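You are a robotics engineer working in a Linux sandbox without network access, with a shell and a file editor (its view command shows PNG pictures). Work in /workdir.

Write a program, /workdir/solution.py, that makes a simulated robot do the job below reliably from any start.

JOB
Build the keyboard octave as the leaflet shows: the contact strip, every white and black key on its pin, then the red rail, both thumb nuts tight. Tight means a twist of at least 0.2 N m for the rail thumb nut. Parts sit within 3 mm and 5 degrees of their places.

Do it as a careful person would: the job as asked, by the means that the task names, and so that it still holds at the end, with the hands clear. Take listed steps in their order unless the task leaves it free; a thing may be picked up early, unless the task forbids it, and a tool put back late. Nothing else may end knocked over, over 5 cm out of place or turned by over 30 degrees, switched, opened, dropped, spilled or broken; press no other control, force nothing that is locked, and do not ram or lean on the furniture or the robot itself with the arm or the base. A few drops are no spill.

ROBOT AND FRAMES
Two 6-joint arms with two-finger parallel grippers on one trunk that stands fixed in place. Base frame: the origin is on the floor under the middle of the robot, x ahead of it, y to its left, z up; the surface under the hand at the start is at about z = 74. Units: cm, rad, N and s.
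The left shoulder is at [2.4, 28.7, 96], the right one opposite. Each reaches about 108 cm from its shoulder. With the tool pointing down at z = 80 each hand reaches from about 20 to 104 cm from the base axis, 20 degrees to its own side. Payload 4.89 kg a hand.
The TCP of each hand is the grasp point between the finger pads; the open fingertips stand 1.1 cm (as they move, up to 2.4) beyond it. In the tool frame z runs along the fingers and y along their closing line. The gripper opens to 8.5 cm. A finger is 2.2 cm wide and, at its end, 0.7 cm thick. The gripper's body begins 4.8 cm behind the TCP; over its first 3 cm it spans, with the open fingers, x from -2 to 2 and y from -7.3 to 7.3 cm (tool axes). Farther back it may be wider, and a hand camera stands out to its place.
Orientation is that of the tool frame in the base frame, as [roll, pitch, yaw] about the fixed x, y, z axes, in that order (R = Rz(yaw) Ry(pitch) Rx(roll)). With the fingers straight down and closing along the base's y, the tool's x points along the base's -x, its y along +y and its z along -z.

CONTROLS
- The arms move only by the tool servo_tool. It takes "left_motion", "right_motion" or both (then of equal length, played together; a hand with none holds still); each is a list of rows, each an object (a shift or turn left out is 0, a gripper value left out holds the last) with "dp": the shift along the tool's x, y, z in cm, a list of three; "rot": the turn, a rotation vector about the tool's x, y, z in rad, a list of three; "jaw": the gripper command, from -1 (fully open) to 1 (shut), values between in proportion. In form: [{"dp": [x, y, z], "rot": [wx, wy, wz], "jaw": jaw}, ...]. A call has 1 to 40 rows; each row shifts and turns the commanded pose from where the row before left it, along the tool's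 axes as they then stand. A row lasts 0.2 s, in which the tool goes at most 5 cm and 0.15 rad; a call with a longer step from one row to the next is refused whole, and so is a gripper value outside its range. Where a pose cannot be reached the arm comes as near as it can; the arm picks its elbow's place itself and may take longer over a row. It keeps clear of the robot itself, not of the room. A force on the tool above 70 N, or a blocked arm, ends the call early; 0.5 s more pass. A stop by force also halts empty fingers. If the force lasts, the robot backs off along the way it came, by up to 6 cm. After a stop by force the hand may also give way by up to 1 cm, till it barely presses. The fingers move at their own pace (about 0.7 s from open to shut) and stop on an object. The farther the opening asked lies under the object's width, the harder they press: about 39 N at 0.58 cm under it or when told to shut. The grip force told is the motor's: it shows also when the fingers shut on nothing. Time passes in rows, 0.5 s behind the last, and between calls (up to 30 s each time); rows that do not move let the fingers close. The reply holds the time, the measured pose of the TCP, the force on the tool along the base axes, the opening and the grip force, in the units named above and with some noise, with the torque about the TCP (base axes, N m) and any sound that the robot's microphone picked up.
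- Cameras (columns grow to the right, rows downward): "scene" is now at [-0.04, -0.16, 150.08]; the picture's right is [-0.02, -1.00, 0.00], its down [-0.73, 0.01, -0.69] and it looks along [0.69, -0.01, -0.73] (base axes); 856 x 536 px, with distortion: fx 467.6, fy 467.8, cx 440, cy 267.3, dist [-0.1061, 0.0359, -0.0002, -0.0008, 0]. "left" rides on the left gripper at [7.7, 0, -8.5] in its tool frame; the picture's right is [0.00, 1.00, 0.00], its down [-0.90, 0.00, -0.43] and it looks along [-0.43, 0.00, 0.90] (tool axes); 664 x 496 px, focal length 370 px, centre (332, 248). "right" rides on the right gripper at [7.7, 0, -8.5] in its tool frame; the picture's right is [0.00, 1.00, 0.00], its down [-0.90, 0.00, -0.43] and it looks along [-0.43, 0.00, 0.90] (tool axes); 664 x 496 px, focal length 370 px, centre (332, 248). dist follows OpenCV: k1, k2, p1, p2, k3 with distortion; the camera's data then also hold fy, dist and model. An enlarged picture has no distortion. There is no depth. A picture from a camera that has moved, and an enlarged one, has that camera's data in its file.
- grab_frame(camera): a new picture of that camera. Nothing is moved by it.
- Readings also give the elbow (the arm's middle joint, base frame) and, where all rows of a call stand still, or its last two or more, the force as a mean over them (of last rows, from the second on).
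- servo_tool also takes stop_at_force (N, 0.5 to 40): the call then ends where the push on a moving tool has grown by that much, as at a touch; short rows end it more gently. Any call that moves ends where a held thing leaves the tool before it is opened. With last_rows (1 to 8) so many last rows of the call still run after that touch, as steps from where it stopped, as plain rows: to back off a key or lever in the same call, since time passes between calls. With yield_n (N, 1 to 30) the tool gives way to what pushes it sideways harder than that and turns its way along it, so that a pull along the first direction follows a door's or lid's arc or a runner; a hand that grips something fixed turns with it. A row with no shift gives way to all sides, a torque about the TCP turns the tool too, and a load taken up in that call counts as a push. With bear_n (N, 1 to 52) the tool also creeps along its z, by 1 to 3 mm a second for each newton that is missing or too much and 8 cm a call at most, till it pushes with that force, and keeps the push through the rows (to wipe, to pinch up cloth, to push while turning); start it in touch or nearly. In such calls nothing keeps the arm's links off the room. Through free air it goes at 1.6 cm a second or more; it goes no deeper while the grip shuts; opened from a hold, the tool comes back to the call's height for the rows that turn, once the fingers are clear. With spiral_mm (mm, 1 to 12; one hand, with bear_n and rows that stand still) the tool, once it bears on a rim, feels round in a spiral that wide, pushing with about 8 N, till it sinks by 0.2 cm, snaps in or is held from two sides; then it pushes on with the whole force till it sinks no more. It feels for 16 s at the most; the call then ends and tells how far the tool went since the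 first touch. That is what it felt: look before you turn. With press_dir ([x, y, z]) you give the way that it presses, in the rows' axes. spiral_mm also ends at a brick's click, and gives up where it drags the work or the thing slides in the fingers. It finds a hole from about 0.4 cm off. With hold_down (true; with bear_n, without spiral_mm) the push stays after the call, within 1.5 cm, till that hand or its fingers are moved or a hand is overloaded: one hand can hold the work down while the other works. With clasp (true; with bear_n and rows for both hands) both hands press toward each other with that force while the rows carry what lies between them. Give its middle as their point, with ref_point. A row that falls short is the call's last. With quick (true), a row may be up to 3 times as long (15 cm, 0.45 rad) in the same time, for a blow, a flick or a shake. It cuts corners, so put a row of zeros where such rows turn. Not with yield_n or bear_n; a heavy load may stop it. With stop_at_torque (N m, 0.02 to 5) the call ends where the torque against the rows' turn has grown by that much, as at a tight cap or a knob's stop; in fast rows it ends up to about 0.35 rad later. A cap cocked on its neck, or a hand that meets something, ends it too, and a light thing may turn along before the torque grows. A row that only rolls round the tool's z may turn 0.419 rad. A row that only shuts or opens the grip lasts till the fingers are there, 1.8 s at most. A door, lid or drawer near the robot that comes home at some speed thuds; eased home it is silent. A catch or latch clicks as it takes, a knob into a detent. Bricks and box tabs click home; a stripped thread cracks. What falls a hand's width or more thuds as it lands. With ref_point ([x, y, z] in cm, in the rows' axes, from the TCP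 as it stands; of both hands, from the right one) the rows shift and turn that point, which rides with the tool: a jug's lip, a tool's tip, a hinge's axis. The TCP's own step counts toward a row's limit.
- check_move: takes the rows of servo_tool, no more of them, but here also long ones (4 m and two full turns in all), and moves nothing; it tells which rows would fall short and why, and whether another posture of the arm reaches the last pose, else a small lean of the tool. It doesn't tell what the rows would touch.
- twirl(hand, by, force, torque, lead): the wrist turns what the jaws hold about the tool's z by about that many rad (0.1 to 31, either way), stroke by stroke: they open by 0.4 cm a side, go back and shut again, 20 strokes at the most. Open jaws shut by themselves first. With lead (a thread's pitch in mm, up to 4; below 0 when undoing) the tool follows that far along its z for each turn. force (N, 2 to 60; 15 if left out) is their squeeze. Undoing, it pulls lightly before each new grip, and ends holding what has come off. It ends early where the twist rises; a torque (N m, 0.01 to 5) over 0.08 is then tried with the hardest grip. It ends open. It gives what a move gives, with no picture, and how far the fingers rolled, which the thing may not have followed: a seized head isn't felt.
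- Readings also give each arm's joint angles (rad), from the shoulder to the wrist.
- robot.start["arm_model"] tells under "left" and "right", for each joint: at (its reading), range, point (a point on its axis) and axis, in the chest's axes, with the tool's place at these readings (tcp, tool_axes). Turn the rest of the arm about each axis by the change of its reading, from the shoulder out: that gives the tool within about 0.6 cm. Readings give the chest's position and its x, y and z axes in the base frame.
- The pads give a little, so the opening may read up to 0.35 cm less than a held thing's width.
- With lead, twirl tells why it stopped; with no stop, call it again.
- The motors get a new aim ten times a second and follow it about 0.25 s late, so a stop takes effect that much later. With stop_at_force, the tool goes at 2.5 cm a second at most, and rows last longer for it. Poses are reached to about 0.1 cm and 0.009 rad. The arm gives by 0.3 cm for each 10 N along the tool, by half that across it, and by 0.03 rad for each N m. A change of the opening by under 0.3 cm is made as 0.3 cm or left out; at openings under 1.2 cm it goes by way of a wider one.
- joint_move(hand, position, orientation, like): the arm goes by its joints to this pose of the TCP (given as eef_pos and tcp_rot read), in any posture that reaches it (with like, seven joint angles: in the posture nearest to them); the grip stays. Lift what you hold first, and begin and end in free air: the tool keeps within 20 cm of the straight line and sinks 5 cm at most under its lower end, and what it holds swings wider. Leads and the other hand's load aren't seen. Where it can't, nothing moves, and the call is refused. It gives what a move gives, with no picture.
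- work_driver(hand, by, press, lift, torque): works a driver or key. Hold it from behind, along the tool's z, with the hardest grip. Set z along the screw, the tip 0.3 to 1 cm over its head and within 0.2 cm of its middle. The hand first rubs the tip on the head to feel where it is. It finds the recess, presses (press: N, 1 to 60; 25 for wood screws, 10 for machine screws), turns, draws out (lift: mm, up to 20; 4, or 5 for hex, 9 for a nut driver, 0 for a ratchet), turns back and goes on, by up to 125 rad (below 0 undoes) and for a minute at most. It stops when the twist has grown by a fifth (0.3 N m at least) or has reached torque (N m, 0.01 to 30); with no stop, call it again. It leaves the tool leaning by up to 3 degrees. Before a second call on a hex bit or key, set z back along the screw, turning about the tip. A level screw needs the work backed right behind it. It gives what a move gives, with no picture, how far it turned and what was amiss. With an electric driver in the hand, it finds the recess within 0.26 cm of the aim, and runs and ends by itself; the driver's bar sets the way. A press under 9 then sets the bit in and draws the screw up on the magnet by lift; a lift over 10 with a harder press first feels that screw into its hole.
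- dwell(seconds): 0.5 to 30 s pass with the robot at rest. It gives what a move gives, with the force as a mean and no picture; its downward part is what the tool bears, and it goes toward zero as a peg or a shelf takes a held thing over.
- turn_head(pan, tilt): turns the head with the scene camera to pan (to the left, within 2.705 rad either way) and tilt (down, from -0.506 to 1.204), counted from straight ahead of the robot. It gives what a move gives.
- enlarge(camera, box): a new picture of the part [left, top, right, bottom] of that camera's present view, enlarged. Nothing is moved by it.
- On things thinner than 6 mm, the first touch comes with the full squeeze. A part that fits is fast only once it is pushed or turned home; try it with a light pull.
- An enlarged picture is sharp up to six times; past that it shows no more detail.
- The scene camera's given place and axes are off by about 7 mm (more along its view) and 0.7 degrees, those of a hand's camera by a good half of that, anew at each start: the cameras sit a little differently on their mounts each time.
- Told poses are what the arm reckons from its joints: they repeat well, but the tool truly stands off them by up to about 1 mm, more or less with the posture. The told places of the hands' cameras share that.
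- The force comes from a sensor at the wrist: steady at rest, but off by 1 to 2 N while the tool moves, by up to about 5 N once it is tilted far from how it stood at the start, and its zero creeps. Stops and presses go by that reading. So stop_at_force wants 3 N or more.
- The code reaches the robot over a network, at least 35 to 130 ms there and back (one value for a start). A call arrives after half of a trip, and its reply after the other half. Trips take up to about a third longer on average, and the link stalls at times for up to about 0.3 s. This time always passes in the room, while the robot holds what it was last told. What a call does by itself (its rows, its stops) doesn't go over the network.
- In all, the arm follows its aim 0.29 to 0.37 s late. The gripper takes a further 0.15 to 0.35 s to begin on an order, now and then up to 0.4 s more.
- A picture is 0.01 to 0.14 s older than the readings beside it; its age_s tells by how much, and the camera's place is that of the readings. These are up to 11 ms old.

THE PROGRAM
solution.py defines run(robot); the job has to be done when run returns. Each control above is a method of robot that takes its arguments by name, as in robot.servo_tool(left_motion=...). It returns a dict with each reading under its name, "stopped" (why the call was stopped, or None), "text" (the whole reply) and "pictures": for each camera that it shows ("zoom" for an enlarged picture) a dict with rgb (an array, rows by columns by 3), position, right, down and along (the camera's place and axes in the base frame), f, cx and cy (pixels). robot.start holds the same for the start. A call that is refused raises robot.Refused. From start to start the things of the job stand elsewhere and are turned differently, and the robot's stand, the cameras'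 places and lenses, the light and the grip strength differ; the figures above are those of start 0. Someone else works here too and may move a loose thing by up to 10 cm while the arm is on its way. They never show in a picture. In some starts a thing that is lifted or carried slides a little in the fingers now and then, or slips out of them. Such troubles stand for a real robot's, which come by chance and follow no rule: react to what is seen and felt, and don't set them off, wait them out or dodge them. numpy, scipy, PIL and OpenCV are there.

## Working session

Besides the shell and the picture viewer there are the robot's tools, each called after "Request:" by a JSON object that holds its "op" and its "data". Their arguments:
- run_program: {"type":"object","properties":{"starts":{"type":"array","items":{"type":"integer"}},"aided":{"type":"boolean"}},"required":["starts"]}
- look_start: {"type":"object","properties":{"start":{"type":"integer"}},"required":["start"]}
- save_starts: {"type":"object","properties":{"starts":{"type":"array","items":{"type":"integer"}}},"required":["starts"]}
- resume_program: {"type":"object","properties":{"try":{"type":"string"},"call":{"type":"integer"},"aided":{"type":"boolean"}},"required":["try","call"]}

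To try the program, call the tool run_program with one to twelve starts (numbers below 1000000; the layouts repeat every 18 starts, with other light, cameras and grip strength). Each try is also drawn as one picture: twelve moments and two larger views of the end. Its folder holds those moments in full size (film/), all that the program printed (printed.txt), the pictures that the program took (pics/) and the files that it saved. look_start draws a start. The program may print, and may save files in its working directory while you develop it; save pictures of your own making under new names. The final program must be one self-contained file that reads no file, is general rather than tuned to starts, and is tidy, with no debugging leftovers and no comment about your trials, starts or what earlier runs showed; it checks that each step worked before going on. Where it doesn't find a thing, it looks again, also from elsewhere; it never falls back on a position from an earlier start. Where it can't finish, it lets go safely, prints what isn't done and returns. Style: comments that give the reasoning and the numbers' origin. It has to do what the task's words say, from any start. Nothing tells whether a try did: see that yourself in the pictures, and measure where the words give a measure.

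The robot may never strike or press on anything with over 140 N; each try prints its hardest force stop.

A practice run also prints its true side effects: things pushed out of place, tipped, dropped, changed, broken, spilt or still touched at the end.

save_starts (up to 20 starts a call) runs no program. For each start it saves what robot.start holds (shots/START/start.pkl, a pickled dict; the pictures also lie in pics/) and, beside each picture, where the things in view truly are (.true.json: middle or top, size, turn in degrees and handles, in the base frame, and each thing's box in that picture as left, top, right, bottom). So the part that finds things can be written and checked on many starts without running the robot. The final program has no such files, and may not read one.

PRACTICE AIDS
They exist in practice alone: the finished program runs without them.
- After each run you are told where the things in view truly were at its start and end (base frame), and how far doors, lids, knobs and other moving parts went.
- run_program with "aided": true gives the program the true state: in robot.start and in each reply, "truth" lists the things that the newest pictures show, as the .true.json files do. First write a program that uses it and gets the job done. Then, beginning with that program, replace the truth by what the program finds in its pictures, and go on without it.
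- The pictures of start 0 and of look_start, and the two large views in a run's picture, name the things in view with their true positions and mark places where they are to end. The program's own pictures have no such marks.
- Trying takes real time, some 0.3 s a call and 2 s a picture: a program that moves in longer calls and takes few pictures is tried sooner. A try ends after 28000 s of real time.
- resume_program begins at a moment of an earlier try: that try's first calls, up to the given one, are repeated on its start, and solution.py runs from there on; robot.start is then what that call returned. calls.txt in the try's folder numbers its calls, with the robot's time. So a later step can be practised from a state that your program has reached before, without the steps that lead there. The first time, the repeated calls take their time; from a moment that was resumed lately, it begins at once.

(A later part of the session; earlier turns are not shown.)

```bash
cd /workdir && cat src/00_head.py src/10_geom.py src/20_shapes.py
```

```text
"""Build the keyboard octave: contact strip, white keys, black keys, rail, thumb nuts.

The head camera finds the chassis, on which both hand cameras are then calibrated.
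Every loose part is identified from two close views, looked at once more before
it is gripped, measured in the fingers, lowered onto its pins by touch and pressed
home. A key that lies on its side is passed from hand to hand; one that lies
awkwardly is first laid on the mat. The nuts are tightened by the wrist's torque.
"""

import itertools
from contextlib import suppress
from dataclasses import dataclass
from functools import lru_cache

import cv2
import numpy as np
from numpy.linalg import inv, norm
from scipy.optimize import least_squares
from scipy.spatial import ConvexHull, KDTree
from scipy.spatial.transform import Rotation


class Trouble(Exception):
    """A step did not work out; the caller looks again or gives up."""


# ----------------------------------------------------------------------------
# Poses are 4 x 4 matrices; lengths are in cm and angles in rad.
# ----------------------------------------------------------------------------

def rigid(shift=(0, 0, 0), turn=(0, 0, 0)):
    pose = np.eye(4)
    pose[:3, :3] = cv2.Rodrigues(np.array(turn, float))[0]
    pose[:3, 3] = shift
    return pose


def rot_x(angle):
    return rigid(turn=(angle, 0, 0))


def rot_y(angle):
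    return rigid(turn=(0, angle, 0))


def rot_z(angle):
    return rigid(turn=(0, 0, angle))


def raised(pose, height):
    return rigid((0, 0, height)) @ pose


def backed_off(pose, distance):
    return pose @ rigid((0, 0, -distance))


def carry(pose, points):
    return np.asarray(points) @ pose[:3, :3].T + pose[:3, 3]


def rotvec(pose):
    return Rotation.from_matrix(pose[:3, :3]).as_rotvec()


def shifted(pose, change):
    """The pose after a shift and a turn (six numbers) in its own axes."""
    return pose @ rigid(change[:3], change[3:])


def difference(pose, other):
    """Shift and turn from one pose to another, in the axes of the first."""
    change = inv(pose) @ other
    return np.r_[change[:3, 3], rotvec(change)]


def heading(pose):
    return np.arctan2(pose[1, 0], pose[0, 0])


def wrap(angle):
    return (angle + np.pi) % (2 * np.pi) - np.pi


def unit(vector):
    return vector / np.maximum(norm(vector, axis=-1, keepdims=True), 1e-9)


DOWN = rot_y(np.pi)     # fingers down, closing along y, camera on the robot's side


# ----------------------------------------------------------------------------
# Shapes. One model of each thing serves for fitting it to pictures, for
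# telling what it hides, and for keeping clear of it.
# ----------------------------------------------------------------------------

def box(x, y, z):
    return np.array(list(itertools.product(x, y, z)), float)


def circle(x, y, z, radius, sides=16):
    angle = np.arange(sides) * 2 * np.pi / sides
    return np.c_[x + radius * np.cos(angle), y + radius * np.sin(angle), np.full(sides, z)]


def peg(x, y, heights, radius, sides=8):
    return np.vstack([circle(x, y, z, radius, sides) for z in heights])


class Shape:
    """A union of convex solids, each given by its corners. Marks are outlines
    of holes on a level face, as (corners, +1 on top or -1 beneath)."""

    def __init__(self, solids, marks=(), spacing=0.3, glossy=False):
        self.solids, self.marks, self.glossy = solids, marks, glossy
        planes, edges = [], []
        for corners in solids:
            hull = ConvexHull(corners)
            faces = np.unique(hull.equations.round(6) + 0.0, axis=0)
            planes.append(faces)
            on = abs(corners @ faces[:, :3].T + faces[:, 3]) < 1e-3
            for a, b in itertools.combinations(range(len(faces)), 2):
                ends = corners[on[:, a] & on[:, b]]
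                if len(ends) == 2:
                    edges.append((*ends, faces[a, :3], faces[b, :3]))
        for ring, side in marks:
            face = np.array([0, 0, side])
            edges += [(a, b, face, face) for a, b in zip(ring, np.roll(ring, 1, 0))]
        self.planes = np.vstack(planes)
        self.first = np.cumsum([0] + [len(p) for p in planes[:-1]])
        rows = []
        for a, b, face, other in edges:
            count = int(np.ceil(norm(b - a) / spacing))
            rows += [np.r_[a + (b - a) * (i + 0.5) / count, (b - a) / count, face, other] for i in range(count)]
        points, steps, faces, others = np.split(np.array(rows), 4, axis=1)
        # Where another solid covers one of its two faces, an edge is only a seam.
        self.is_mark = (faces == others).all(1)
        real = self.is_mark | ((self.gap(points + 0.02 * faces - 0.005 * others) > 0)
                               & (self.gap(points + 0.02 * others - 0.005 * faces) > 0))
        self.points, self.steps, self.faces, self.others, self.is_mark = (
            a[real] for a in (points, steps, faces, others, self.is_mark))
        self.corners = np.vstack(solids)
        self.hull = np.r_[self.corners, self.points]
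        self.middle = (self.corners.min(0) + self.corners.max(0)) / 2
        self.radius = norm(self.corners - self.middle, axis=1).max()

    def gap(self, points):
        """About how far each point lies outside the shape (inside: below zero)."""
        beyond = self.planes[:, :3] @ points.T + self.planes[:, 3:]
        return np.maximum.reduceat(beyond, self.first).min(0)

    def hides(self, points, eye):
        """Whether the line from each point to the eye passes through the shape."""
        start = self.planes[:, :3] @ points.T + self.planes[:, 3:] + 0.02
        rate = (self.planes[:, :3] @ eye + self.planes[:, 3])[:, None] + 0.02 - start
        crossing = -start / np.where(abs(rate) < 1e-9, 1e-9, rate)
        enters = np.maximum.reduceat(np.where(rate <= -1e-9, crossing, 0).clip(0), self.first)
        leaves = np.minimum.reduceat(np.where(rate > -1e-9, crossing, 1).clip(None, 1), self.first)
        return (enters < leaves).any(0)


@dataclass(eq=False)
class Body:
    shape: Shape
    pose: np.ndarray

    @property
    def middle(self):
        return carry(self.pose, self.shape.middle)

    def gap(self, other):
        """The least distance between two bodies, to within the spacing of their edge points."""
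        mine, theirs = carry(self.pose, self.shape.corners), carry(other.pose, other.shape.corners)
        apart = np.maximum(mine.min(0) - theirs.max(0), theirs.min(0) - mine.max(0)).max()
        if apart > 3:
            return apart
        return min(one.shape.gap(carry(inv(one.pose) @ two.pose, two.shape.hull)).min()
                   for one, two in ((self, other), (other, self)))


def clear(bodies, obstacles, margin):
    return all(body.gap(obstacle) > margin for obstacle in obstacles for body in bodies)


# All sizes below were measured in the hand cameras' pictures. A part's frame
# lies in the middle of its underside, with x along it, toward a key's hole.

def through_hole(x, top, radius):
    return [(circle(x, 0, top, radius, 10), 1), (circle(x, 0, 0, radius, 10), -1)]


def white_key(right, left):
    """A head and a tail, which is notched to 0.545 from the middle."""
    return Shape([box((-7.5, -2.7), (-1.115, 1.115), (0, 1.8)), box((-2.7, 7.5), (-right, left), (0, 1.8))],
                 through_hole(6.5, 1.8, 0.2), spacing=0.2)


RIGHT_NOTCHED, LEFT_NOTCHED = white_key(0.545, 1.115), white_key(1.115, 0.545)
TWICE_NOTCHED = white_key(0.545, 0.545)
BLACK_KEY = Shape([np.r_[box((-5.05, 2.5), (-0.55, 0.55), (0, 1.8)), box((-4.55, 2.5), (-0.46, 0.46), [2.9])],
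                   box((2.5, 5.05), (-0.55, 0.55), (0, 1.8))], through_hole(4.05, 1.8, 0.21), 0.2, glossy=True)
STRIP = Shape([box((-9.5, 9.5), (-1, 1), (0, 0.3)), box((-7.95, 7.95), (-0.9, 0.9), (0.3, 0.45))],
              through_hole(-8.8, 0.3, 0.25) + through_hole(8.8, 0.3, 0.25))
RAIL = Shape([box((-11, 11), (-1.1, 1.1), (0, 0.9))], through_hole(-10, 0.9, 0.35) + through_hole(10, 0.9, 0.35))
NUT = Shape([peg(0, 0, (0.3, 1.3), 1.24, 24), peg(0, 0, (0, 0.3), 0.7)], through_hole(0, 1.3, 0.32), spacing=0.2)

# The chassis' frame lies in the middle of its plate's top, with x toward the pins and y
# toward the low notes. An octave is 16.5 cm wide, and the pins stand half a white key apart.
PLATE_THICKNESS, PIN_X, PIN_PITCH, STUD_Y = 0.6, 6.5, 16.5 / 14, 10.0
CHASSIS = Shape(
    [box((-8, 8), (-11.45, 11.45), (-PLATE_THICKNESS, 0)),
     box((5.3, 7.8), (-8.3, 8.3), (0, 1.0)),                        # bar that carries the pins
     box((-2.2, -1.4), (-8.3, 8.3), (0, 1.0))]                      # bar that the keys rest on
    + [box((-6.39, -5.45), (y - 0.79, y + 0.79), (0, 2.44)) for y in np.arange(-6, 7, 2) * PIN_PITCH]
    + [peg(PIN_X, k * PIN_PITCH, (1.0, 2.6), 0.15) for k in range(-6, 7) if k != 1]
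    + [solid for side in (-1, 1) for solid in (
        peg(1.7, 8.8 * side, (0, 1.35), 0.16),                      # pin for the strip
        peg(PIN_X, STUD_Y * side, (0, 2.85), 0.7, 16),
        peg(PIN_X, STUD_Y * side, (2.85, 4.9), 0.3))], spacing=0.4)

FULL_OPEN = 8.5
# The hand camera's nominal place in the tool frame (columns: right, down, along).
CAMERA = rigid((7.7, 0, -8.5), (0, -np.radians(25.5), 0)) @ rot_z(np.pi / 2)


def tip_reach(opening):
    """How far the fingertips stand beyond the TCP. They swing on links 5.7 cm
    long, from 1.1 cm when open to 2.4 cm when nearly shut."""
    return np.sqrt(5.7 ** 2 - (opening / 2 - 0.6) ** 2) - 3.3


@lru_cache(maxsize=None)
def hand_shape(opening, with_camera):
    """Pads, pad carriers, finger links, body and camera in the tool frame."""
    inner, tip = opening / 2, tip_reach(opening)
    sections = [(1.1, [(inner, tip), (inner + 0.7, tip), (inner + 0.7, tip - 3.75), (inner, tip - 3.75)]),
                (1.1, [(inner + 0.5, tip - 0.63), (inner + 1.15, tip - 0.63), (inner + 1.4, tip - 1.15),
                       (inner + 1.5, tip - 3.75), (inner + 0.5, tip - 3.75)]),
                (1.4, [(inner + 1.4, tip - 3.4), (inner + 3.1, tip - 4.7), (max(6.3, inner + 3.1), -5.8),
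                       (6.5, -8.5), (2, -8.5)]),
                (2.0, [(inner, tip - 3.9), (inner + 1.4, tip - 3.9), (2.2, -8.5), (0.6, -8.5)])]
    solids = [np.array([(x, side * y, z) for y, z in outline for x in (-half, half)])
              for half, outline in sections for side in (-1, 1)]
    camera = carry(CAMERA, box((-3, 3), (-2.2, 2.2), (-3.5, 0.3)))
    return Shape(solids + [peg(0, 0, (-26, -7.8), 4.8)] + [camera] * with_camera, spacing=0.6)


def hand_at(pose, opening, with_camera=True):
    return Body(hand_shape(round(float(np.clip(opening, 0, FULL_OPEN)), 1), with_camera), pose)
```

```bash
cd /workdir && cat src/30_arm.py src/40_vision.py
```

```text
# ----------------------------------------------------------------------------
# Arms
# ----------------------------------------------------------------------------

def jaw_order(opening):
    return float(np.clip(1 - 2 * opening / FULL_OPEN, -1, 1))


class Arm:
    """One arm: its reach, its moves and the true place of its camera."""

    def __init__(self, robot, name):
        self.robot, self.name = robot, name
        self.side = 1 if name == "left" else -1
        self.mount = Body(None, np.eye(4))      # the true camera frame within the told one
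        self.load, self.held = None, None       # the part in the fingers, and its pose in the tool frame
        self.home = rigid((43, 47 * self.side, 100)) @ DOWN     # out of the head's and the other arm's way
        self.note(robot.start)
        model = robot.start["arm_model"][name]
        point, axis = np.array(model["point"]), np.array(model["axis"])
        flat = lambda a, b: norm(np.cross(point[b] - point[a], axis[1]))
        self.shoulder = point[0] + robot.start["chest position"]
        self.stretch = flat(1, 3) + flat(3, 4)              # upper arm plus forearm
        self.offset = (point[5] - point[0]) @ axis[1]       # wrist beside the arm's plane
        self.wrist_link = abs((point[6] - point[5]) @ axis[5])
        wrist = point[5] + axis[5] * ((point[6] - point[5]) @ axis[5])
        self.hand_link = norm(model["tcp"] - wrist)

    def note(self, reply):
        self.reply = reply
        self.pose = rigid(reply[self.name + "_eef_pos"],
                          Rotation.from_euler("xyz", reply[self.name + "_tcp_rot"]).as_rotvec())
        self.opening = reply[self.name + "_grip_width"]
        if self.load:
            self.load.pose = self.pose @ self.held
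        return reply

    def bodies(self, pose, opening):
        """The hand at a pose, and what it holds."""
        return [hand_at(pose, opening)] + ([Body(self.load.shape, pose @ self.held)] if self.load else [])

    def look(self):
        picture = self.robot.grab_frame(camera=self.name)["pictures"][self.name]
        # The opening of a firm grip reads a little less than it is.
        return View(picture, self.mount, [hand_at(self.pose, self.opening + 0.05, with_camera=False)])

    def posture(self, pose):
        """Closed-form wrist geometry for a tool pose: the spare reach, the
        last joint's angle, and the two wrist points."""
        wrist = pose[:3, 3] - self.hand_link * pose[:3, 2]
        out = wrist - self.shoulder
        span = max(np.hypot(out[0], out[1]), abs(self.offset) + 1)
        pan = np.arctan2(out[1], out[0]) - np.arcsin(self.offset / span)
        across = np.array([-np.sin(pan), np.cos(pan), 0])
        link = unit(np.cross(pose[:3, 2], across))
        forearm_end = wrist - self.wrist_link * link
        spare = self.stretch - norm(np.cross(forearm_end - self.shoulder, across))
        roll = np.arctan2(link @ pose[:3, 1], -link @ pose[:3, 0])
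        return spare, roll, wrist, forearm_end

    def reaches(self, *poses, spare=0.8):
        """The elbow keeps a little bend and the last joint stays 0.07 rad off its stop."""
        return all(s > spare and abs(roll) < 2.98 for s, roll, _, _ in map(self.posture, poses))

    def radial(self, point):
        """The horizontal direction from the shoulder to a point, as an angle."""
        return np.arctan2(point[1] - self.shoulder[1], point[0] - self.shoulder[0])

    def path(self, start, goal, step, turn):
        """Poses along a straight line. The roll about the tool's z is taken
        the way round that does not run into the last joint's stop."""
        roll = self.posture(goal)[1] - self.posture(start)[1]
        swing = rotvec(goal @ rot_z(-roll) @ inv(start))
        shift = goal[:3, 3] - start[:3, 3]
        angle = norm(swing + roll * unit(start[:3, 2] + goal[:3, 2]))
        count = max(1, int(np.ceil(max(norm(shift) / step, angle / turn))))
        poses = []
        for part in np.arange(1, count + 1) / count:
            pose = rigid(turn=swing * part) @ start @ rot_z(roll * part)
            pose[:3, 3] = start[:3, 3] + shift * part
            poses.append(pose)
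        return poses

    def route(self, goals, step, turn):
        """Poses through the goals, with a still row at each so as not to cut the corner."""
        poses = []
        for goal in goals:
            if not poses or not np.allclose(goal, poses[-1]):
                poses += poses[-1:] + self.path(poses[-1] if poses else self.pose, goal, step, turn)
        return poses

    def play(self, poses, opening=None, rest=0, origin=None, **options):
        """Send the poses as rows; True if a call was stopped early. Rows go on from the commanded pose.
        In free air the measured one stands for it; a hand that is held back needs it given as origin."""
        rows, last = [], self.pose if origin is None else origin
        for pose in poses:
            change = difference(last, pose)
            rows.append({"dp": change[:3].tolist(), "rot": change[3:].tolist()})
            last = pose
        rows += [{"dp": [0, 0, 0]} for _ in range(rest)]
        if opening is not None:
            rows[0]["jaw"] = jaw_order(opening)
        for first in range(0, len(rows), 40):
            try:
                self.note(self.robot.servo_tool(**{self.name + "_motion": rows[first:first + 40]}, **options))
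            except self.robot.Refused as refusal:
                raise Trouble(f"a move was refused: {refusal}") from refusal
            if self.reply["stopped"]:
                return True
        return False

    def move(self, *goals, opening=None, step=4.5, turn=0.14, rest=1):
        """Go through the goals in free air."""
        stopped = self.play(self.route(goals, step, turn), opening, rest)
        if stopped or norm(self.pose[:3, 3] - goals[-1][:3, 3]) > 1.0:
            raise Trouble(f"the {self.name} arm did not arrive: {self.reply['stopped']}")

    def feel(self, *goals, force, step):
        """Go through the goals until something is touched; True if it was. A stop comes
        about a row late, and each mm of that adds 3 N: so the step sets how gentle it is."""
        return self.play(self.route(goals, step, 0.05), stop_at_force=force)

    def set_jaws(self, opening):
        self.note(self.robot.servo_tool(**{self.name + "_motion": [{"jaw": jaw_order(opening)}]}))

    def twist(self, axis):
        """The torque on the hand about the vertical through a point, in N m."""
        lever = (self.pose[:3, 3] - axis) / 100
        return self.reply[self.name + "_ft_torque"][2] + np.cross(lever, self.reply[self.name + "_force"])[2]

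    def viewpoints(self, target, distance, yaw, aside=0.0, lean=0.0):
        """Tool poses in reach that show the target 11 degrees above the picture's middle, clear
        of the fingers, and by the angle aside to its right; the least outward lean comes first."""
        radial = self.radial(target)
        ray = carry(CAMERA, distance * unit(np.array([np.tan(aside), -0.2, 1])))
        for outward in np.arange(lean, 0.8, 0.05):
            pose = rot_z(radial) @ rot_y(-outward) @ rot_z(yaw - radial) @ DOWN
            pose[:3, 3] = target - carry(pose, ray)
            if self.reaches(pose):
                yield pose

# ----------------------------------------------------------------------------
# Vision. Colour templates propose where parts lie; their shapes are then fitted
# to the edges in one or more pictures, which gives poses to about half a mm.
# ----------------------------------------------------------------------------

USUAL_MAT = (4.4, 4.7, 4.9)     # the mat's log colour at the cameras' usual exposure
FAINT, STRONG = 0.035, 0.2      # contrast per pixel: just above the grain, and a plain edge


class View:
    """A picture without distortion, and the hands that may stand in its way.
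    The camera's mount is a Body, so that a fit can correct it like any other."""

    def __init__(self, picture, mount, hands=()):
        axes = np.column_stack([picture["right"], picture["down"], picture["along"]])
        self.told = rigid(picture["position"], Rotation.from_matrix(axes).as_rotvec())
        self.mount, self.hands = mount, list(hands)
        self.focal = picture["f"]
        self.centre = np.array([picture["cx"], picture["cy"]]) - 0.5    # pixel middles are whole numbers
        self.size = np.array(picture["rgb"].shape[1::-1])
        # In logarithms a contrast is the same in any light; the 25 keeps the grain of dark areas down.
        self.image = np.log(cv2.GaussianBlur(picture["rgb"].astype(np.float32), (0, 0), 0.7) + 25)
        # Colours are counted from the blue mat's, which takes out exposure and colour cast.
        sample = self.image[::4, ::4].reshape(-1, 3)
        mat = sample[(sample[:, 2] - sample[:, 0] > 0.25) & (sample[:, 2] > sample[:, 1] + 0.05)]
        self.image -= np.median(mat, 0) if len(mat) > 200 else np.float32(USUAL_MAT)

    @property
    def pose(self):
        return self.told @ self.mount.pose

    def project(self, points):
        seen = carry(inv(self.pose), points)
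        return seen[..., :2] / np.maximum(seen[..., 2:], 0.1) * self.focal + self.centre

    def colours(self, pixels):
        pixels = pixels.astype(np.float32)
        return cv2.remap(self.image, pixels[..., 0], pixels[..., 1], cv2.INTER_LINEAR,
                         borderMode=cv2.BORDER_REPLICATE)

    def sees(self, points, bodies=()):
        pixels = self.project(points)
        seen = ((pixels > 3) & (pixels < self.size - 4)).all(1)
        for body in [*self.hands, *bodies]:
            back = inv(body.pose)
            local, eye = carry(back, points[seen]), carry(back, self.pose[:3, 3])
            # Only lines that pass through the body's bounding sphere need the exact test.
            near = norm(np.cross(unit(local - eye), body.shape.middle - eye), axis=1) < body.shape.radius
            if near.any():
                seen[np.flatnonzero(seen)[near]] = ~body.shape.hides(local[near], eye)
        return seen


class Outline:
    """The edges of a body that a view shows."""

    def __init__(self, view, body, others=()):
        self.view, self.body, shape = view, body, body.shape
        toward = carry(inv(body.pose), view.pose[:3, 3]) - shape.points
        front, other_front = (toward * shape.faces).sum(1) > 0, (toward * shape.others).sum(1) > 0
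        rim = front != other_front
        flattest = 0.95 if shape.glossy else 0.6    # cosine of the least bend that shows
        crease = front & other_front & (shape.is_mark | ((shape.faces * shape.others).sum(1) < flattest))
        chosen = np.flatnonzero(rim | crease)
        chosen = chosen[view.sees(carry(body.pose, shape.points[chosen]), [body, *others])]
        # The two edges of a face seen edge-on cannot be told apart. Of a matt
        # face the rim shows; a glossy one mirrors what is beyond, so its crease does.
        pixels, shows = view.project(carry(body.pose, shape.points[chosen])), (crease if shape.glossy else rim)[chosen]
        chosen = chosen[shows | (KDTree(pixels[shows]).query(pixels)[0] > 3.5)]
        self.points, self.steps = shape.points[chosen], shape.steps[chosen]
        self.outward = (shape.faces + shape.others)[chosen]
        self.is_rim, self.is_mark = rim[chosen], shape.is_mark[chosen]

    def measure(self, reach):
        """The contrast across each edge point, in half pixels out to the reach
        on both sides, and how the point shifts with the body's and the camera's pose."""
        view, pose = self.view, self.body.pose
        self.pixels = view.project(carry(pose, self.points))
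        along = view.project(carry(pose, self.points + self.steps)) - self.pixels
        self.length, along = norm(along, axis=1), unit(along)
        across = along[:, ::-1] * [1, -1]
        outward = view.project(carry(pose, self.points + 0.1 * self.outward)) - self.pixels
        across *= np.where((across * outward).sum(1) < 0, -1, 1)[:, None]
        line = self.pixels[:, None] + np.arange(-reach - 1, reach + 1.1, 0.5)[:, None] * across[:, None]
        width = np.minimum(self.length / 3, 1.5)[:, None, None] * along[:, None]
        self.profile = sum(view.colours(line + k * width) for k in (-1, 0, 1)) / 3
        self.contrast = norm(self.profile[:, 2:] - self.profile[:, :-2], axis=2)

        relative = inv(view.pose) @ pose
        seen = carry(relative, self.points)
        slope = np.c_[across, -(across * seen[:, :2]).sum(1) / seen[:, 2]] * view.focal / seen[:, 2:]
        own = slope @ relative[:3, :3]
        self.by_body = np.c_[own, np.cross(self.points, own)]
        self.by_mount = -np.c_[slope, np.cross(seen, slope)]
        return self

    def offsets(self, reach):
        """Pixels from each edge point to the best edge near it, and that edge's weight."""
        contrast, plain = self.measure(reach).contrast[:, 1:-1], np.exp(self.profile)
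        # The logarithm would pull a blurred edge toward its dark side, so it is located in plain brightness.
        slope = norm(plain[:, 2:] - plain[:, :-2], axis=2)
        before, here, after = slope[:, :-2], slope[:, 1:-1], slope[:, 2:]
        distance = np.arange(-reach, reach + 0.1, 0.5)
        merit = ((here >= before) & (here > after) & (contrast > FAINT)) * np.minimum(contrast, STRONG)
        best = np.arange(len(here)), (merit * np.exp(-0.5 * (distance / (0.6 * reach)) ** 2)).argmax(1)
        bend = np.minimum(before[best] - 2 * here[best] + after[best], -1e-6)
        offset = distance[best[1]] + 0.25 * np.clip((before[best] - after[best]) / bend, -1, 1)
        return offset, merit[best] / STRONG * np.minimum(self.length / 3, 1)


def outlines(views, bodies, others=()):
    found = [Outline(view, body, [b for b in [*bodies, *others] if b is not body])
             for view in views for body in bodies]
    return [outline for outline in found if len(outline.points)]


def fit(views, slack, others=(), reaches=(6, 4, 3, 2, 2)):
    """Shift bodies (and camera mounts) until their edges lie on the pictures'.
    slack maps each to the uncertainty of its present pose: 3 shifts, 3 turns."""
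    column = {body: slice(6 * i, 6 * i + 6) for i, body in enumerate(slack)}
    expected = {body: body.pose for body in slack}
    stiffness = np.concatenate(list(slack.values())) ** -2.0
    for turn, reach in enumerate(reaches):
        if turn % 3 == 0:
            lines = outlines(views, [body for body in slack if body.shape], others)
        if not lines:
            return
        slopes, offsets, weights = [], [], []
        for line in lines:
            offset, weight = line.offsets(reach)
            slope = np.zeros((len(offset), len(stiffness)))
            for body, by_it in ((line.body, line.by_body), (line.view.mount, line.by_mount)):
                if body in column:
                    slope[:, column[body]] = by_it
            slopes.append(slope), offsets.append(offset), weights.append(weight)
        slope, offset, weight = map(np.concatenate, (slopes, offsets, weights))
        drift = np.concatenate([difference(expected[body], body.pose) for body in slack])
        change = np.zeros(len(stiffness))
        for _ in range(5):      # reweighted least squares: stray edges count ever less
            weighted = slope.T * weight / (1 + ((slope @ change - offset) / (0.3 * reach)) ** 2)
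            change = np.linalg.solve(weighted @ slope + np.diag(stiffness), weighted @ offset - stiffness * drift)
        for body in slack:
            body.pose = shifted(body.pose, change[column[body]])


def snap(views, body, motions, others=(), likeness=None):
    """Give the body the one of these small motions (rows of shift and turn in its
    own axes) that puts most of its outline on edges and its own colour inside."""
    total = np.zeros(len(motions))
    for line in outlines(views, [body], others):
        shifts = line.measure(1).by_body @ motions.T
        reach = int(np.clip(abs(shifts).max(), 2, 70))
        contrast = np.minimum(line.measure(reach).contrast, STRONG)
        # An edge counts from up to three pixels away, ever less, so that none falls between two motions.
        gain = np.max([cv2.dilate(contrast, np.ones((1, 2 * k + 1))) * (1 - k / 8) for k in range(1, 7)], 0)
        gain *= np.where(line.is_rim | line.is_mark, 1, 0.4)[:, None]
        if likeness:
            gain += 0.005 * line.is_rim[:, None] * np.cumsum(likeness(line.profile[:, 1:-1]) - 0.5, axis=1)
        index = np.clip(np.rint(2 * (shifts + reach)).astype(int) + 1, 0, gain.shape[1] - 1)
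        total += line.length @ np.take_along_axis(gain, index, 1)
    body.pose = shifted(body.pose, motions[total.argmax()])


def level_motions(pose, along, across, turn):
    """A grid of level shifts and turns about the vertical, in the pose's axes."""
    up = pose[2, :3]
    side = unit(np.cross(up, [1, 0, 0]))
    grid = box(*(np.linspace(-span, span, n) for span, n in ((along, 13), (across, 15), (turn, 13))))
    return np.c_[grid[:, :2] @ [np.cross(side, up), side], grid[:, 2:] * up]



def looseness(pose, shift, rise, turn, tilt):
    """Uncertainties along and about the level and the vertical, in a pose's own axes."""
    upright = abs(pose[2, :3]) > 0.7
    return np.r_[np.where(upright, rise, shift), np.where(upright, turn, tilt)]
```

```bash
cd /workdir && cat src/45_find.py src/50_bench.py
```

```text
@dataclass(eq=False)
class Family:
    """Parts of one colour and size. hue turns red, green and blue into a number
    that ramp spans from the surroundings' value to the parts' own; each probe is
    an (x, y) on a part followed by one beside it. Parts are gripped at one of the
    stations along them (the best first), with the fingertips depth below their top.
    symmetry is how many turns about the vertical leave a part the same."""
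    name: str
    shapes: tuple
    hue: callable
    ramp: tuple
    probes: list
    stations: tuple = (0,)
    depth: float = 0.75
    symmetry: int = 1

    def likeness(self, colours):
        return np.clip((self.hue(*np.moveaxis(colours, -1, 0)) - self.ramp[0]) / np.diff(self.ramp)[0], 0, 1)


def bar_probes(stations, beside, end):
    return ([(x, 0, x, side * beside) for x in stations for side in (-1, 1)]
            + [(side * (end - 0.8), 0, side * (end + 1.8), 0) for side in (-1, 1, -1, 1)])


# Counted from the mat, log colours are about: white (1.05, 0.75, 0.5), wood (0.8, 0.4, 0.05),
# black (-0.7, -1, -1.2), green (-0.4, 0, -0.6), red (0.7, -0.7, -1) and brass (0.6, 0, -0.9).
WHITES = Family("white key", (RIGHT_NOTCHED, TWICE_NOTCHED, LEFT_NOTCHED),
                lambda r, g, b: np.minimum(b - 1.5 * np.maximum(r - b - 0.55, 0), r - 0.3), (0.05, 0.3),
                bar_probes(range(-6, 7, 2), 2.6, 7.5), stations=(1, -0.6, 2.6, 4.2, -5))
BLACKS = Family("black key", (BLACK_KEY,), lambda r, g, b: -np.maximum(r - 0.2, b + 0.3), (0.1, 0.5),
                bar_probes(range(-4, 5, 2), 2.6, 5.05), stations=(0, -1.6, 1, -3.2, 4),
                depth=1.65)     # below its taper, on which it would roll by up to 5 degrees
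STRIPS = Family("contact strip", (STRIP,), lambda r, g, b: g - 0.6 * r - 0.4 * b, (0.05, 0.2),
                [(side * 8.8, y, side * x, 4 * y) for side in (-1, 1) for x in (8.8, 11) for y in (-0.5, 0.5)],
                stations=(0, 2, -2), depth=0.55, symmetry=2)
RAILS = Family("rail", (RAIL,), lambda r, g, b: r - g, (0.45, 0.7), bar_probes(range(-8, 9, 4), 2.3, 11),
               stations=(0, 1.2, -1.2, 3, -3, 5, -5, 7, -7), symmetry=2)
NUTS = Family("thumb nut", (NUT,), lambda r, g, b: np.minimum(g - b, r - g + 0.3), (0.45, 0.7),
              [(0.7 * x, 0.7 * y, 2.4 * x, 2.4 * y) for x, y, _ in circle(0, 0, 0, 1, 8)], depth=1.1, symmetry=8)
# The chassis' plate mirrors the room, bright or dark; it shows as a rectangle that is not blue.
PLATES = Family("chassis", (CHASSIS,), lambda r, g, b: np.maximum(abs(g - r), abs(b - g)), (0.08, 0.18),
                [(7 * side, y, 9.5 * side, y) for side in (-1, 1) for y in (-7, -2.5, 2.5, 7)]
                + [(x, 10.5 * side, x, 12.5 * side) for side in (-1, 1) for x in (-6, -3, 0, 3)])


@dataclass(eq=False)
class Part(Body):
    family: Family

    @property
    def axis(self):
        """A pose in the part's middle that has its heading and pitch, but no roll."""
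        return rigid(self.middle, (0, 0, heading(self.pose))) @ rot_y(-np.arcsin(self.pose[2, 0]))

    @property
    def roll(self):
        return np.arctan2(self.pose[2, 1], self.pose[2, 2])

    @property
    def quarter(self):
        """Which of its long faces is up: 0 for the top, else in quarter turns from there."""
        return round(self.roll / (np.pi / 2))


CELL = 0.25     # of the maps that pictures are turned into


def map_points(area, height, cell=CELL):
    """Points of a level grid over area = (x from, x to, y from, y to)."""
    x, y = np.meshgrid(np.arange(*area[:2], cell), np.arange(*area[2:], cell))
    return np.dstack([x, y, np.full(x.shape, height)])


def proposals(view, family, area, height):
    """Level poses at which the family's probes answer well, as (answer, pose), the best first."""
    points, coarse = map_points(area, height), map_points(area, height, 4 * CELL)
    size = points.shape[1::-1]
    seen = view.sees(coarse.reshape(-1, 3)).reshape(coarse.shape[:2])
    seen = cv2.resize(seen.astype(np.float32), size) > 0.5
    hue = cv2.GaussianBlur(family.likeness(view.colours(view.project(points))), (0, 0), 0.8)
    margin = int(14 / CELL)
    hue = np.pad(np.where(seen, hue, 0.3), margin, constant_values=0.3)    # hidden: no verdict
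    probes = np.reshape(family.probes, (-1, 2, 2))
    best, best_yaw = np.zeros(seen.shape, np.float32), np.zeros(seen.shape)
    for yaw in [0] if family is NUTS else np.radians(np.arange(0, 180, 4)):
        cells = np.rint(probes @ rot_z(yaw)[:2, :2].T / CELL).astype(int) + margin
        answer = 0
        for pair in cells:
            on, beside = (hue[j:j + size[1], i:i + size[0]] for i, j in pair)
            answer = answer + on - beside
        answer = cv2.blur(answer / len(cells), (3, 3)) * seen
        best_yaw[answer > best] = yaw
        best = np.maximum(best, answer)
    found = []
    while best.max() > 0.3 and len(found) < 20:
        # A sure answer is a plateau; take its middle.
        _, patches = cv2.connectedComponents((best > best.max() - 0.02).astype(np.uint8))
        patch = patches == patches.flat[best.argmax()]
        cell = np.argwhere(patch)[norm(points[patch] - points[patch].mean(0), axis=1).argmin()]
        pose = rigid(points[tuple(cell)], (0, 0, best_yaw[tuple(cell)]))
        found.append((best.max(), pose))
        local = abs(carry(inv(pose), points))
        best[patch | ((local[..., 0] < family.shapes[0].radius + 1) & (local[..., 1] < 1.8))] = 0
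    return found


def evidence(views, body, others=()):
    """How well the pictures bear a body out: a sum over its edges for comparing
    guesses, and the share of its rim that lies on an edge."""
    total, backed, rim = 0.0, 0.0, 0.0
    for line in outlines(views, [body], others):
        offset, weight = line.offsets(1.5)
        clear = np.minimum(line.contrast[:, 2:-2].max(1) / STRONG, 1) * (weight > 0) * np.exp(-(offset / 1.5) ** 2)
        # Rims and holes have to show; a crease between two faces may be too faint.
        total += line.length @ np.where(line.is_rim | line.is_mark, clear - 0.3, 0.5 * clear - 0.05)
        backed += (line.length * line.is_rim) @ (clear > 0.25)
        rim += line.length @ line.is_rim
    return total, backed / max(rim, 30)


def pocket_evidence(view, key, others):
    """A white key's head is hollow underneath, which tells its bottom from its top:
    the pocket is 0.1 to 0.2 darker than the tail, the top of the head is not."""
    pocket, tail = (carry(key.pose, box(x, (-0.3, 0.3), [0])) for x in ((-6, -5, -4), (-2, -1, 0)))
    facing = unit(view.pose[:3, 3] - pocket[0]) @ -key.pose[:3, 2]
    if facing < 0.15 or not view.sees(np.r_[pocket, tail], others).all():
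        return 0.0
    darker = np.diff(view.colours(view.project(np.array([pocket, tail]))).mean((1, 2)))[0]
    return 100 * np.clip(darker / 0.05 - 1, -1, 1)


def meeting_point(eyes, points):
    """The point nearest to the lines of sight from the eyes through the points."""
    across = [np.eye(3) - np.outer(ray, ray) for ray in unit(np.subtract(points, eyes))]
    return np.linalg.solve(sum(across), sum(a @ eye for a, eye in zip(across, eyes)))


def triangulate(views, part, others, span, likeness):
    """Match the part to each view by itself, then put it where the lines of sight meet."""
    ends, turn = [], part.family is not NUTS
    for view in views:
        seen = Body(part.shape, part.pose)
        snap([view], seen, level_motions(seen.pose, *span[:2], span[2] * turn), others, likeness)
        fit([view], {seen: looseness(seen.pose, 1, 0.3, 0.1 if turn else 0.001, 0.02)}, others, reaches=(3, 2, 2))
        ends.append(carry(seen.pose, part.shape.middle + [(-3, 0, 0), (3, 0, 0)]))
    back, front = (meeting_point([view.pose[:3, 3] for view in views], points) for points in zip(*ends))
    pose = rigid(turn=np.cross(part.pose[:3, 0], unit(front - back)) * turn) @ part.pose
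    part.pose = rigid((back + front) / 2 - carry(pose, part.shape.middle)) @ pose
    fit(views, {part: [1, 1, 1, 0.15, 0.1, 0.1]}, others)


def identify(views, family, shapes, axis, others):
    """The kind and pose that best explain two views near a rough axis, or None.
    A wide search over the four faces comes first, then a narrow one over finer rolls."""
    is_key, merits = family.symmetry == 1, {}
    for rolls, span, likeness in ((4, (2, 1.5, 0.25), family.likeness), (12, (0.9, 0.8, 0.06), None)):
        turns = box([0], (0, np.pi), np.arange(rolls) * 2 * np.pi / rolls) if is_key else np.zeros((1, 3))
        for shape, (_, yaw, roll) in itertools.product(shapes, turns):
            part = Part(shape, axis @ rot_z(yaw) @ rot_x(roll) @ rigid(-shape.middle), family)
            triangulate(views, part, others, span, likeness)
            # Any three long edges look much alike, and a key seldom rests on an edge.
            merits[part] = evidence(views, part, others)[0] * (1 - 0.2 * np.sin(2 * part.roll) ** 2)
            if family is WHITES:
                merits[part] += sum(pocket_evidence(view, part, others) for view in views)
            core = carry(part.pose, 0.6 * shape.hull + 0.4 * shape.middle)
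            if sum((other.shape.gap(carry(inv(other.pose), core)) < -0.1).mean() for other in others) > 0.2:
                merits[part] = -np.inf      # it has settled on edges of things that are known already
        best = max(merits, key=merits.get)
        axis = best.axis
    return best if merits[best] > 0 and evidence(views, best, others)[1] > 0.6 else None


def blueness(colours):
    """1 where the hue is the mat's, in light or shadow."""
    return (abs(np.diff(colours)) < 0.13).all(-1).astype(np.uint8)


def find_mat(view, area, height):
    """The middle of the blue mat, which parts may cut into several patches."""
    blue = blueness(view.colours(view.project(map_points(area, height))))
    patches = cv2.findContours(cv2.erode(blue, np.ones((5, 5))), cv2.RETR_EXTERNAL, cv2.CHAIN_APPROX_NONE)[0]
    patches = [patch for patch in patches if cv2.contourArea(patch) * CELL ** 2 > 150]
    if not patches:
        raise Trouble("the mat is not in view")
    return np.array(cv2.minAreaRect(np.vstack(patches))[0]) * CELL + area[::2]


def find_chassis(view, shape, area, height, rise=0.01):
    """The chassis, at that height give or take the rise; a rectangle alone leaves open which way round."""
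    guesses = [Body(shape, pose @ rot_z(yaw))
               for _, pose in proposals(view, PLATES, area, height)[:3] for yaw in (0, np.pi)]
    for guess in guesses:
        snap([view], guess, level_motions(guess.pose, 2, 2, 0.1))
        fit([view], {guess: looseness(guess.pose, 1, rise, 0.1, 0.001)}, reaches=(5, 4, 3, 2, 2))
    best = max(guesses, key=lambda guess: evidence([view], guess)[0], default=None)
    if best is None or evidence([view], best)[1] < 0.55:
        raise Trouble("the chassis is not in view")
    return best


def calibrate(views, chassis):
    """Find a hand camera's mount and the chassis together, from several views."""
    mount, corners = views[0].mount, CHASSIS.solids[0]
    mount.pose, apparent = np.eye(4), []
    for view in views:
        # The errors of two views add up to as much as 2.5 cm, also in distance.
        guesses = [Body(CHASSIS, raised(chassis.pose, height)) for height in (-1, 0, 1)]
        for guess in guesses:
            snap([view], guess, level_motions(guess.pose, 2.5, 2.5, 0.04))
            snap([view], guess, level_motions(guess.pose, 0.6, 0.6, 0.02))
            fit([view], {guess: [1, 1, 1, 0.02, 0.02, 0.05]}, reaches=(6, 4, 3, 2, 2))
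        best = max(guesses, key=lambda guess: evidence([view], guess)[0])
        apparent.append(carry(inv(view.pose) @ best.pose, corners))
    slack = {chassis: np.array([1, 1, 0.02, 0.0003, 0.0003, 0.05]), mount: np.array([0.4] * 3 + [0.007] * 3)}

    def misses(change):
        seen = [carry(inv(view.told @ shifted(mount.pose, change[6:])) @ shifted(chassis.pose, change[:6]), corners)
                for view in views]
        return np.r_[np.ravel(np.subtract(seen, apparent)) / 0.15, change / np.concatenate(list(slack.values()))]

    for body, change in zip(slack, np.split(least_squares(misses, np.zeros(12), loss="soft_l1").x, 2)):
        body.pose = shifted(body.pose, change)
    fit(views, slack, reaches=(4, 3, 2, 2, 2, 2))
    if min(evidence([view], chassis)[1] for view in views) < 0.77:
        raise Trouble("a hand camera's views of the chassis do not agree")


def calibrate_head(wide, enlarged, chassis, seen):
    """Find the head camera's mount on the chassis, whose middle it showed at another point."""
    wide.mount.pose = rigid(turn=np.cross(*unit(carry(inv(wide.told), [seen, chassis.middle]))))
    for view in (wide, enlarged):
        fit([view], {view.mount: (0.7, 0.7, 1.5, 0.012, 0.012, 0.012), Body(chassis.shape, chassis.pose): [1e-4] * 6})
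    if evidence([enlarged], chassis)[1] < 0.7:
        raise Trouble("the head's view of the chassis does not agree with the hands'")


def apparent(view, work, others):
    """Where one view shows the chassis, its own errors and all; None if not near its place."""
    seen = Body(work.shape, work.pose)
    snap([view], seen, level_motions(seen.pose, 0.6, 0.6, 0.02), others)
    fit([view], {seen: (0.3, 0.3, 0.3, 0.003, 0.003, 0.01)}, others, (4, 3, 2, 2, 1.5))
    return seen.pose if evidence([view], seen, others)[1] > 0.6 else None


def find_in_fingers(views, part, tool, grip, others):
    """The pose of a held part. The pads keep it square, but it may slide or tip between them."""
    slip = difference(tool, part.pose @ grip.pose) * (1, 0, 1, 0, 1, 0)
    kept, slid = (Body(part.shape, shifted(tool, slip) @ inv(grip.pose)) for _ in range(2))
    x, y, z = grip.pose[:3, :3].T       # the tool's axes in the part's
    wide = box(np.linspace(-1.5, 1.5, 21), np.linspace(-1.2, 1.2, 17), np.linspace(-0.3, 0.3, 25))
    near = box(np.linspace(-0.3, 0.3, 7), np.linspace(-0.2, 0.2, 9), [0])
    snap(views, slid, np.c_[wide[:, :2] @ [x, z], wide[:, 2:] * y], others)
    # One view tells little of a small part's depth, so the grip's own counts for much there.
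    slack = np.r_[np.where(abs(z) > 0.7, 0.03, 0.3), np.where(abs(y) > 0.7, 0.02, 0.005)]
    for guess in (kept, slid):
        snap(views, guess, np.c_[near @ [x, y, z], 0 * near], others)
        fit(views, {guess: slack}, others, (4, 3, 2, 2, 1.5))
    best = slid if evidence(views, slid, others)[0] > 1.05 * evidence(views, kept, others)[0] + 10 else kept
    if evidence(views, best, others)[1] < 0.5:
        raise Trouble(f"the {part.family.name} in the hand does not look right")
    return best.pose
# ----------------------------------------------------------------------------
# The bench: what lies where, and where each part belongs.
# ----------------------------------------------------------------------------

TABLE_Z = 74.0                  # as stated for the surface under the hands
BOARD_THICKNESS = 1.05
# These four are in the frame of the mat, which covers all but a rim of a wooden board.
MAT = Shape([box((-16.6, 16.6), (-38.6, 38.6), (-0.05, 0))], spacing=1.0)
BOARD = Shape([box((-17, 17), (-39, 39), (-BOARD_THICKNESS, 0))], spacing=0.5)
TABLE = Shape([box((-60, 60), (-90, 90), (-20, -BOARD_THICKNESS))], spacing=200)
BACKDROP = Shape([box((27.5, 60), (-60, 25), (-BOARD_THICKNESS, 28))], spacing=200)     # kept free for the leaflet


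@dataclass(eq=False)
class Seat:
    """A part's place in the chassis' frame. entry is how far above it the part
    meets the tips of its pins, drop how much of that it may slide down by itself.
    proud is how far above its seated shape a finger then meets it."""
    name: str
    family: Family
    shape: Shape
    pose: np.ndarray
    entry: float
    drop: float
    proud: float = 0.0


def key_seat(name, family, shape, pin, hole):
    return Seat(name, family, shape, rigid((PIN_X - hole, pin * PIN_PITCH, 1.0)), 1.8, 1.1)


# The leaflet's order. As on any keyboard C and F are notched on the right, E and B on the left.
SEATS = ([Seat("contact strip", STRIPS, STRIP, rigid((1.7, 0, 0), (0, 0, np.pi / 2)), 1.55, 0.7, 0.55)]    # proud: its domes
         + [key_seat("white key " + note, WHITES, WHITES.shapes[kind], 6 - 2 * i, 6.5)
            for i, (note, kind) in enumerate(zip("CDEFGAB", (0, 1, 2, 0, 1, 1, 2)))]
         + [key_seat(f"black key {note} sharp", BLACKS, BLACK_KEY, pin, 4.05)
            for note, pin in zip("CDFGA", (5, 3, -1, -3, -5))]
         + [Seat("rail", RAILS, RAIL, rigid((PIN_X, 0, 2.85), (0, 0, np.pi / 2)), 2.25, 1.0)]
         # A nut slides onto its stud until 0.6 above the rail, where the thread begins.
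         + [Seat(side + " thumb nut", NUTS, NUT, rigid((PIN_X, sign * STUD_Y, 3.75)), 1.35, 0.65, 0.6)
            for side, sign in (("left", 1), ("right", -1))])
STEPS = (STRIPS, WHITES, BLACKS, RAILS, NUTS)


@lru_cache(maxsize=2)
def built_shape(seats):
    """The chassis together with the parts in these seats."""
    return Shape(CHASSIS.solids + [carry(seat.pose, solid) for seat in seats for solid in seat.shape.solids],
                 [(carry(seat.pose, ring), side) for seat in seats for ring, side in seat.shape.marks], spacing=0.4)


class Bench:
    def __init__(self, chassis, mat):
        self.chassis, self.mat = chassis, mat
        self.loose = []                     # parts that lie about
        self.filled, self.tight = [], []    # seats that hold their part, and those whose nut is tight

    def in_seat(self, seat):
        return Body(seat.shape, self.chassis.pose @ seat.pose)

    def open_seats(self, family):
        return [seat for seat in SEATS if seat.family is family and seat not in self.filled]

    def missing(self, family):
        return len(self.open_seats(family)) - sum(part.family is family for part in self.loose)

    def assembly(self):
        return [self.chassis, *map(self.in_seat, self.filled)]

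    def work(self):
        return Body(built_shape(tuple(self.filled)), self.chassis.pose)

    def things(self, without=None):
        return [Body(BOARD, self.mat.pose), *self.assembly(), *(part for part in self.loose if part is not without)]

    def obstacles(self, without=None):
        return [Body(TABLE, self.mat.pose), Body(BACKDROP, self.mat.pose), *self.things(without)]

    def known(self, family):
        """What a newly seen part of the family cannot be."""
        return self.loose + [self.in_seat(seat) for seat in self.filled if seat.family is family]

    def is_over_chassis(self, point):
        return (abs(carry(inv(self.chassis.pose), point)[:2]) < CHASSIS.corners.max(0)[:2]).all()

    def area(self):
        """Where parts may lie: the board, and the table within 14 cm of it up to the leaflet."""
        x, y = self.mat.pose[:2, 3]
        return x - 31, x + 27, y - 53, y + 53

    def explains(self, view, point, bodies):
        """Whether the line of sight through a point passes close by one of the bodies."""
        ray = view.pose[:3, 3] - point
        points = point + np.outer(np.arange(-2, 2.1, 0.25), ray / ray[2])
        return any(body.shape.gap(carry(inv(body.pose), points)).min() < 0.4 for body in bodies)

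    def add(self, part):
        """Put a part on the map, or into the seat that it is found to sit in."""
        for seat in self.open_seats(part.family):
            offsets = carry(part.pose, part.shape.corners)[:, None] - carry(self.in_seat(seat).pose, seat.shape.corners)
            if seat.shape is part.shape and norm(offsets, axis=2).min(1).max() < 0.3:
                return self.filled.append(seat)
        if not self.is_over_chassis(part.middle):
            self.lay(part)
        self.loose.append(part)

    def lay(self, part):
        """The surface under a part tells its height and tilt more exactly than two views do."""
        axis, square = part.axis, part.quarter * np.pi / 2
        pitch = np.arcsin(axis[2, 0])
        part.pose = (axis @ rot_y(pitch if abs(pitch) < 0.03 else 0)
                     @ rot_x(square if abs(part.roll - square) < 0.15 else part.roll) @ rigid(-part.shape.middle))
        points = carry(inv(self.mat.pose) @ part.pose, part.shape.hull)
        on_board = (abs(points[:, :2]) < BOARD.corners.max(0)[:2] - 0.2).all(1)
        sunk = (-BOARD_THICKNESS * ~on_board - points[:, 2]).max()
        if part.family in (STRIPS, RAILS) and sunk < -0.6:
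            sunk += BOARD_THICKNESS         # these two are laid out on sticks as thick as the board
        if abs(sunk) < 0.5:
            part.pose = raised(part.pose, sunk)
```

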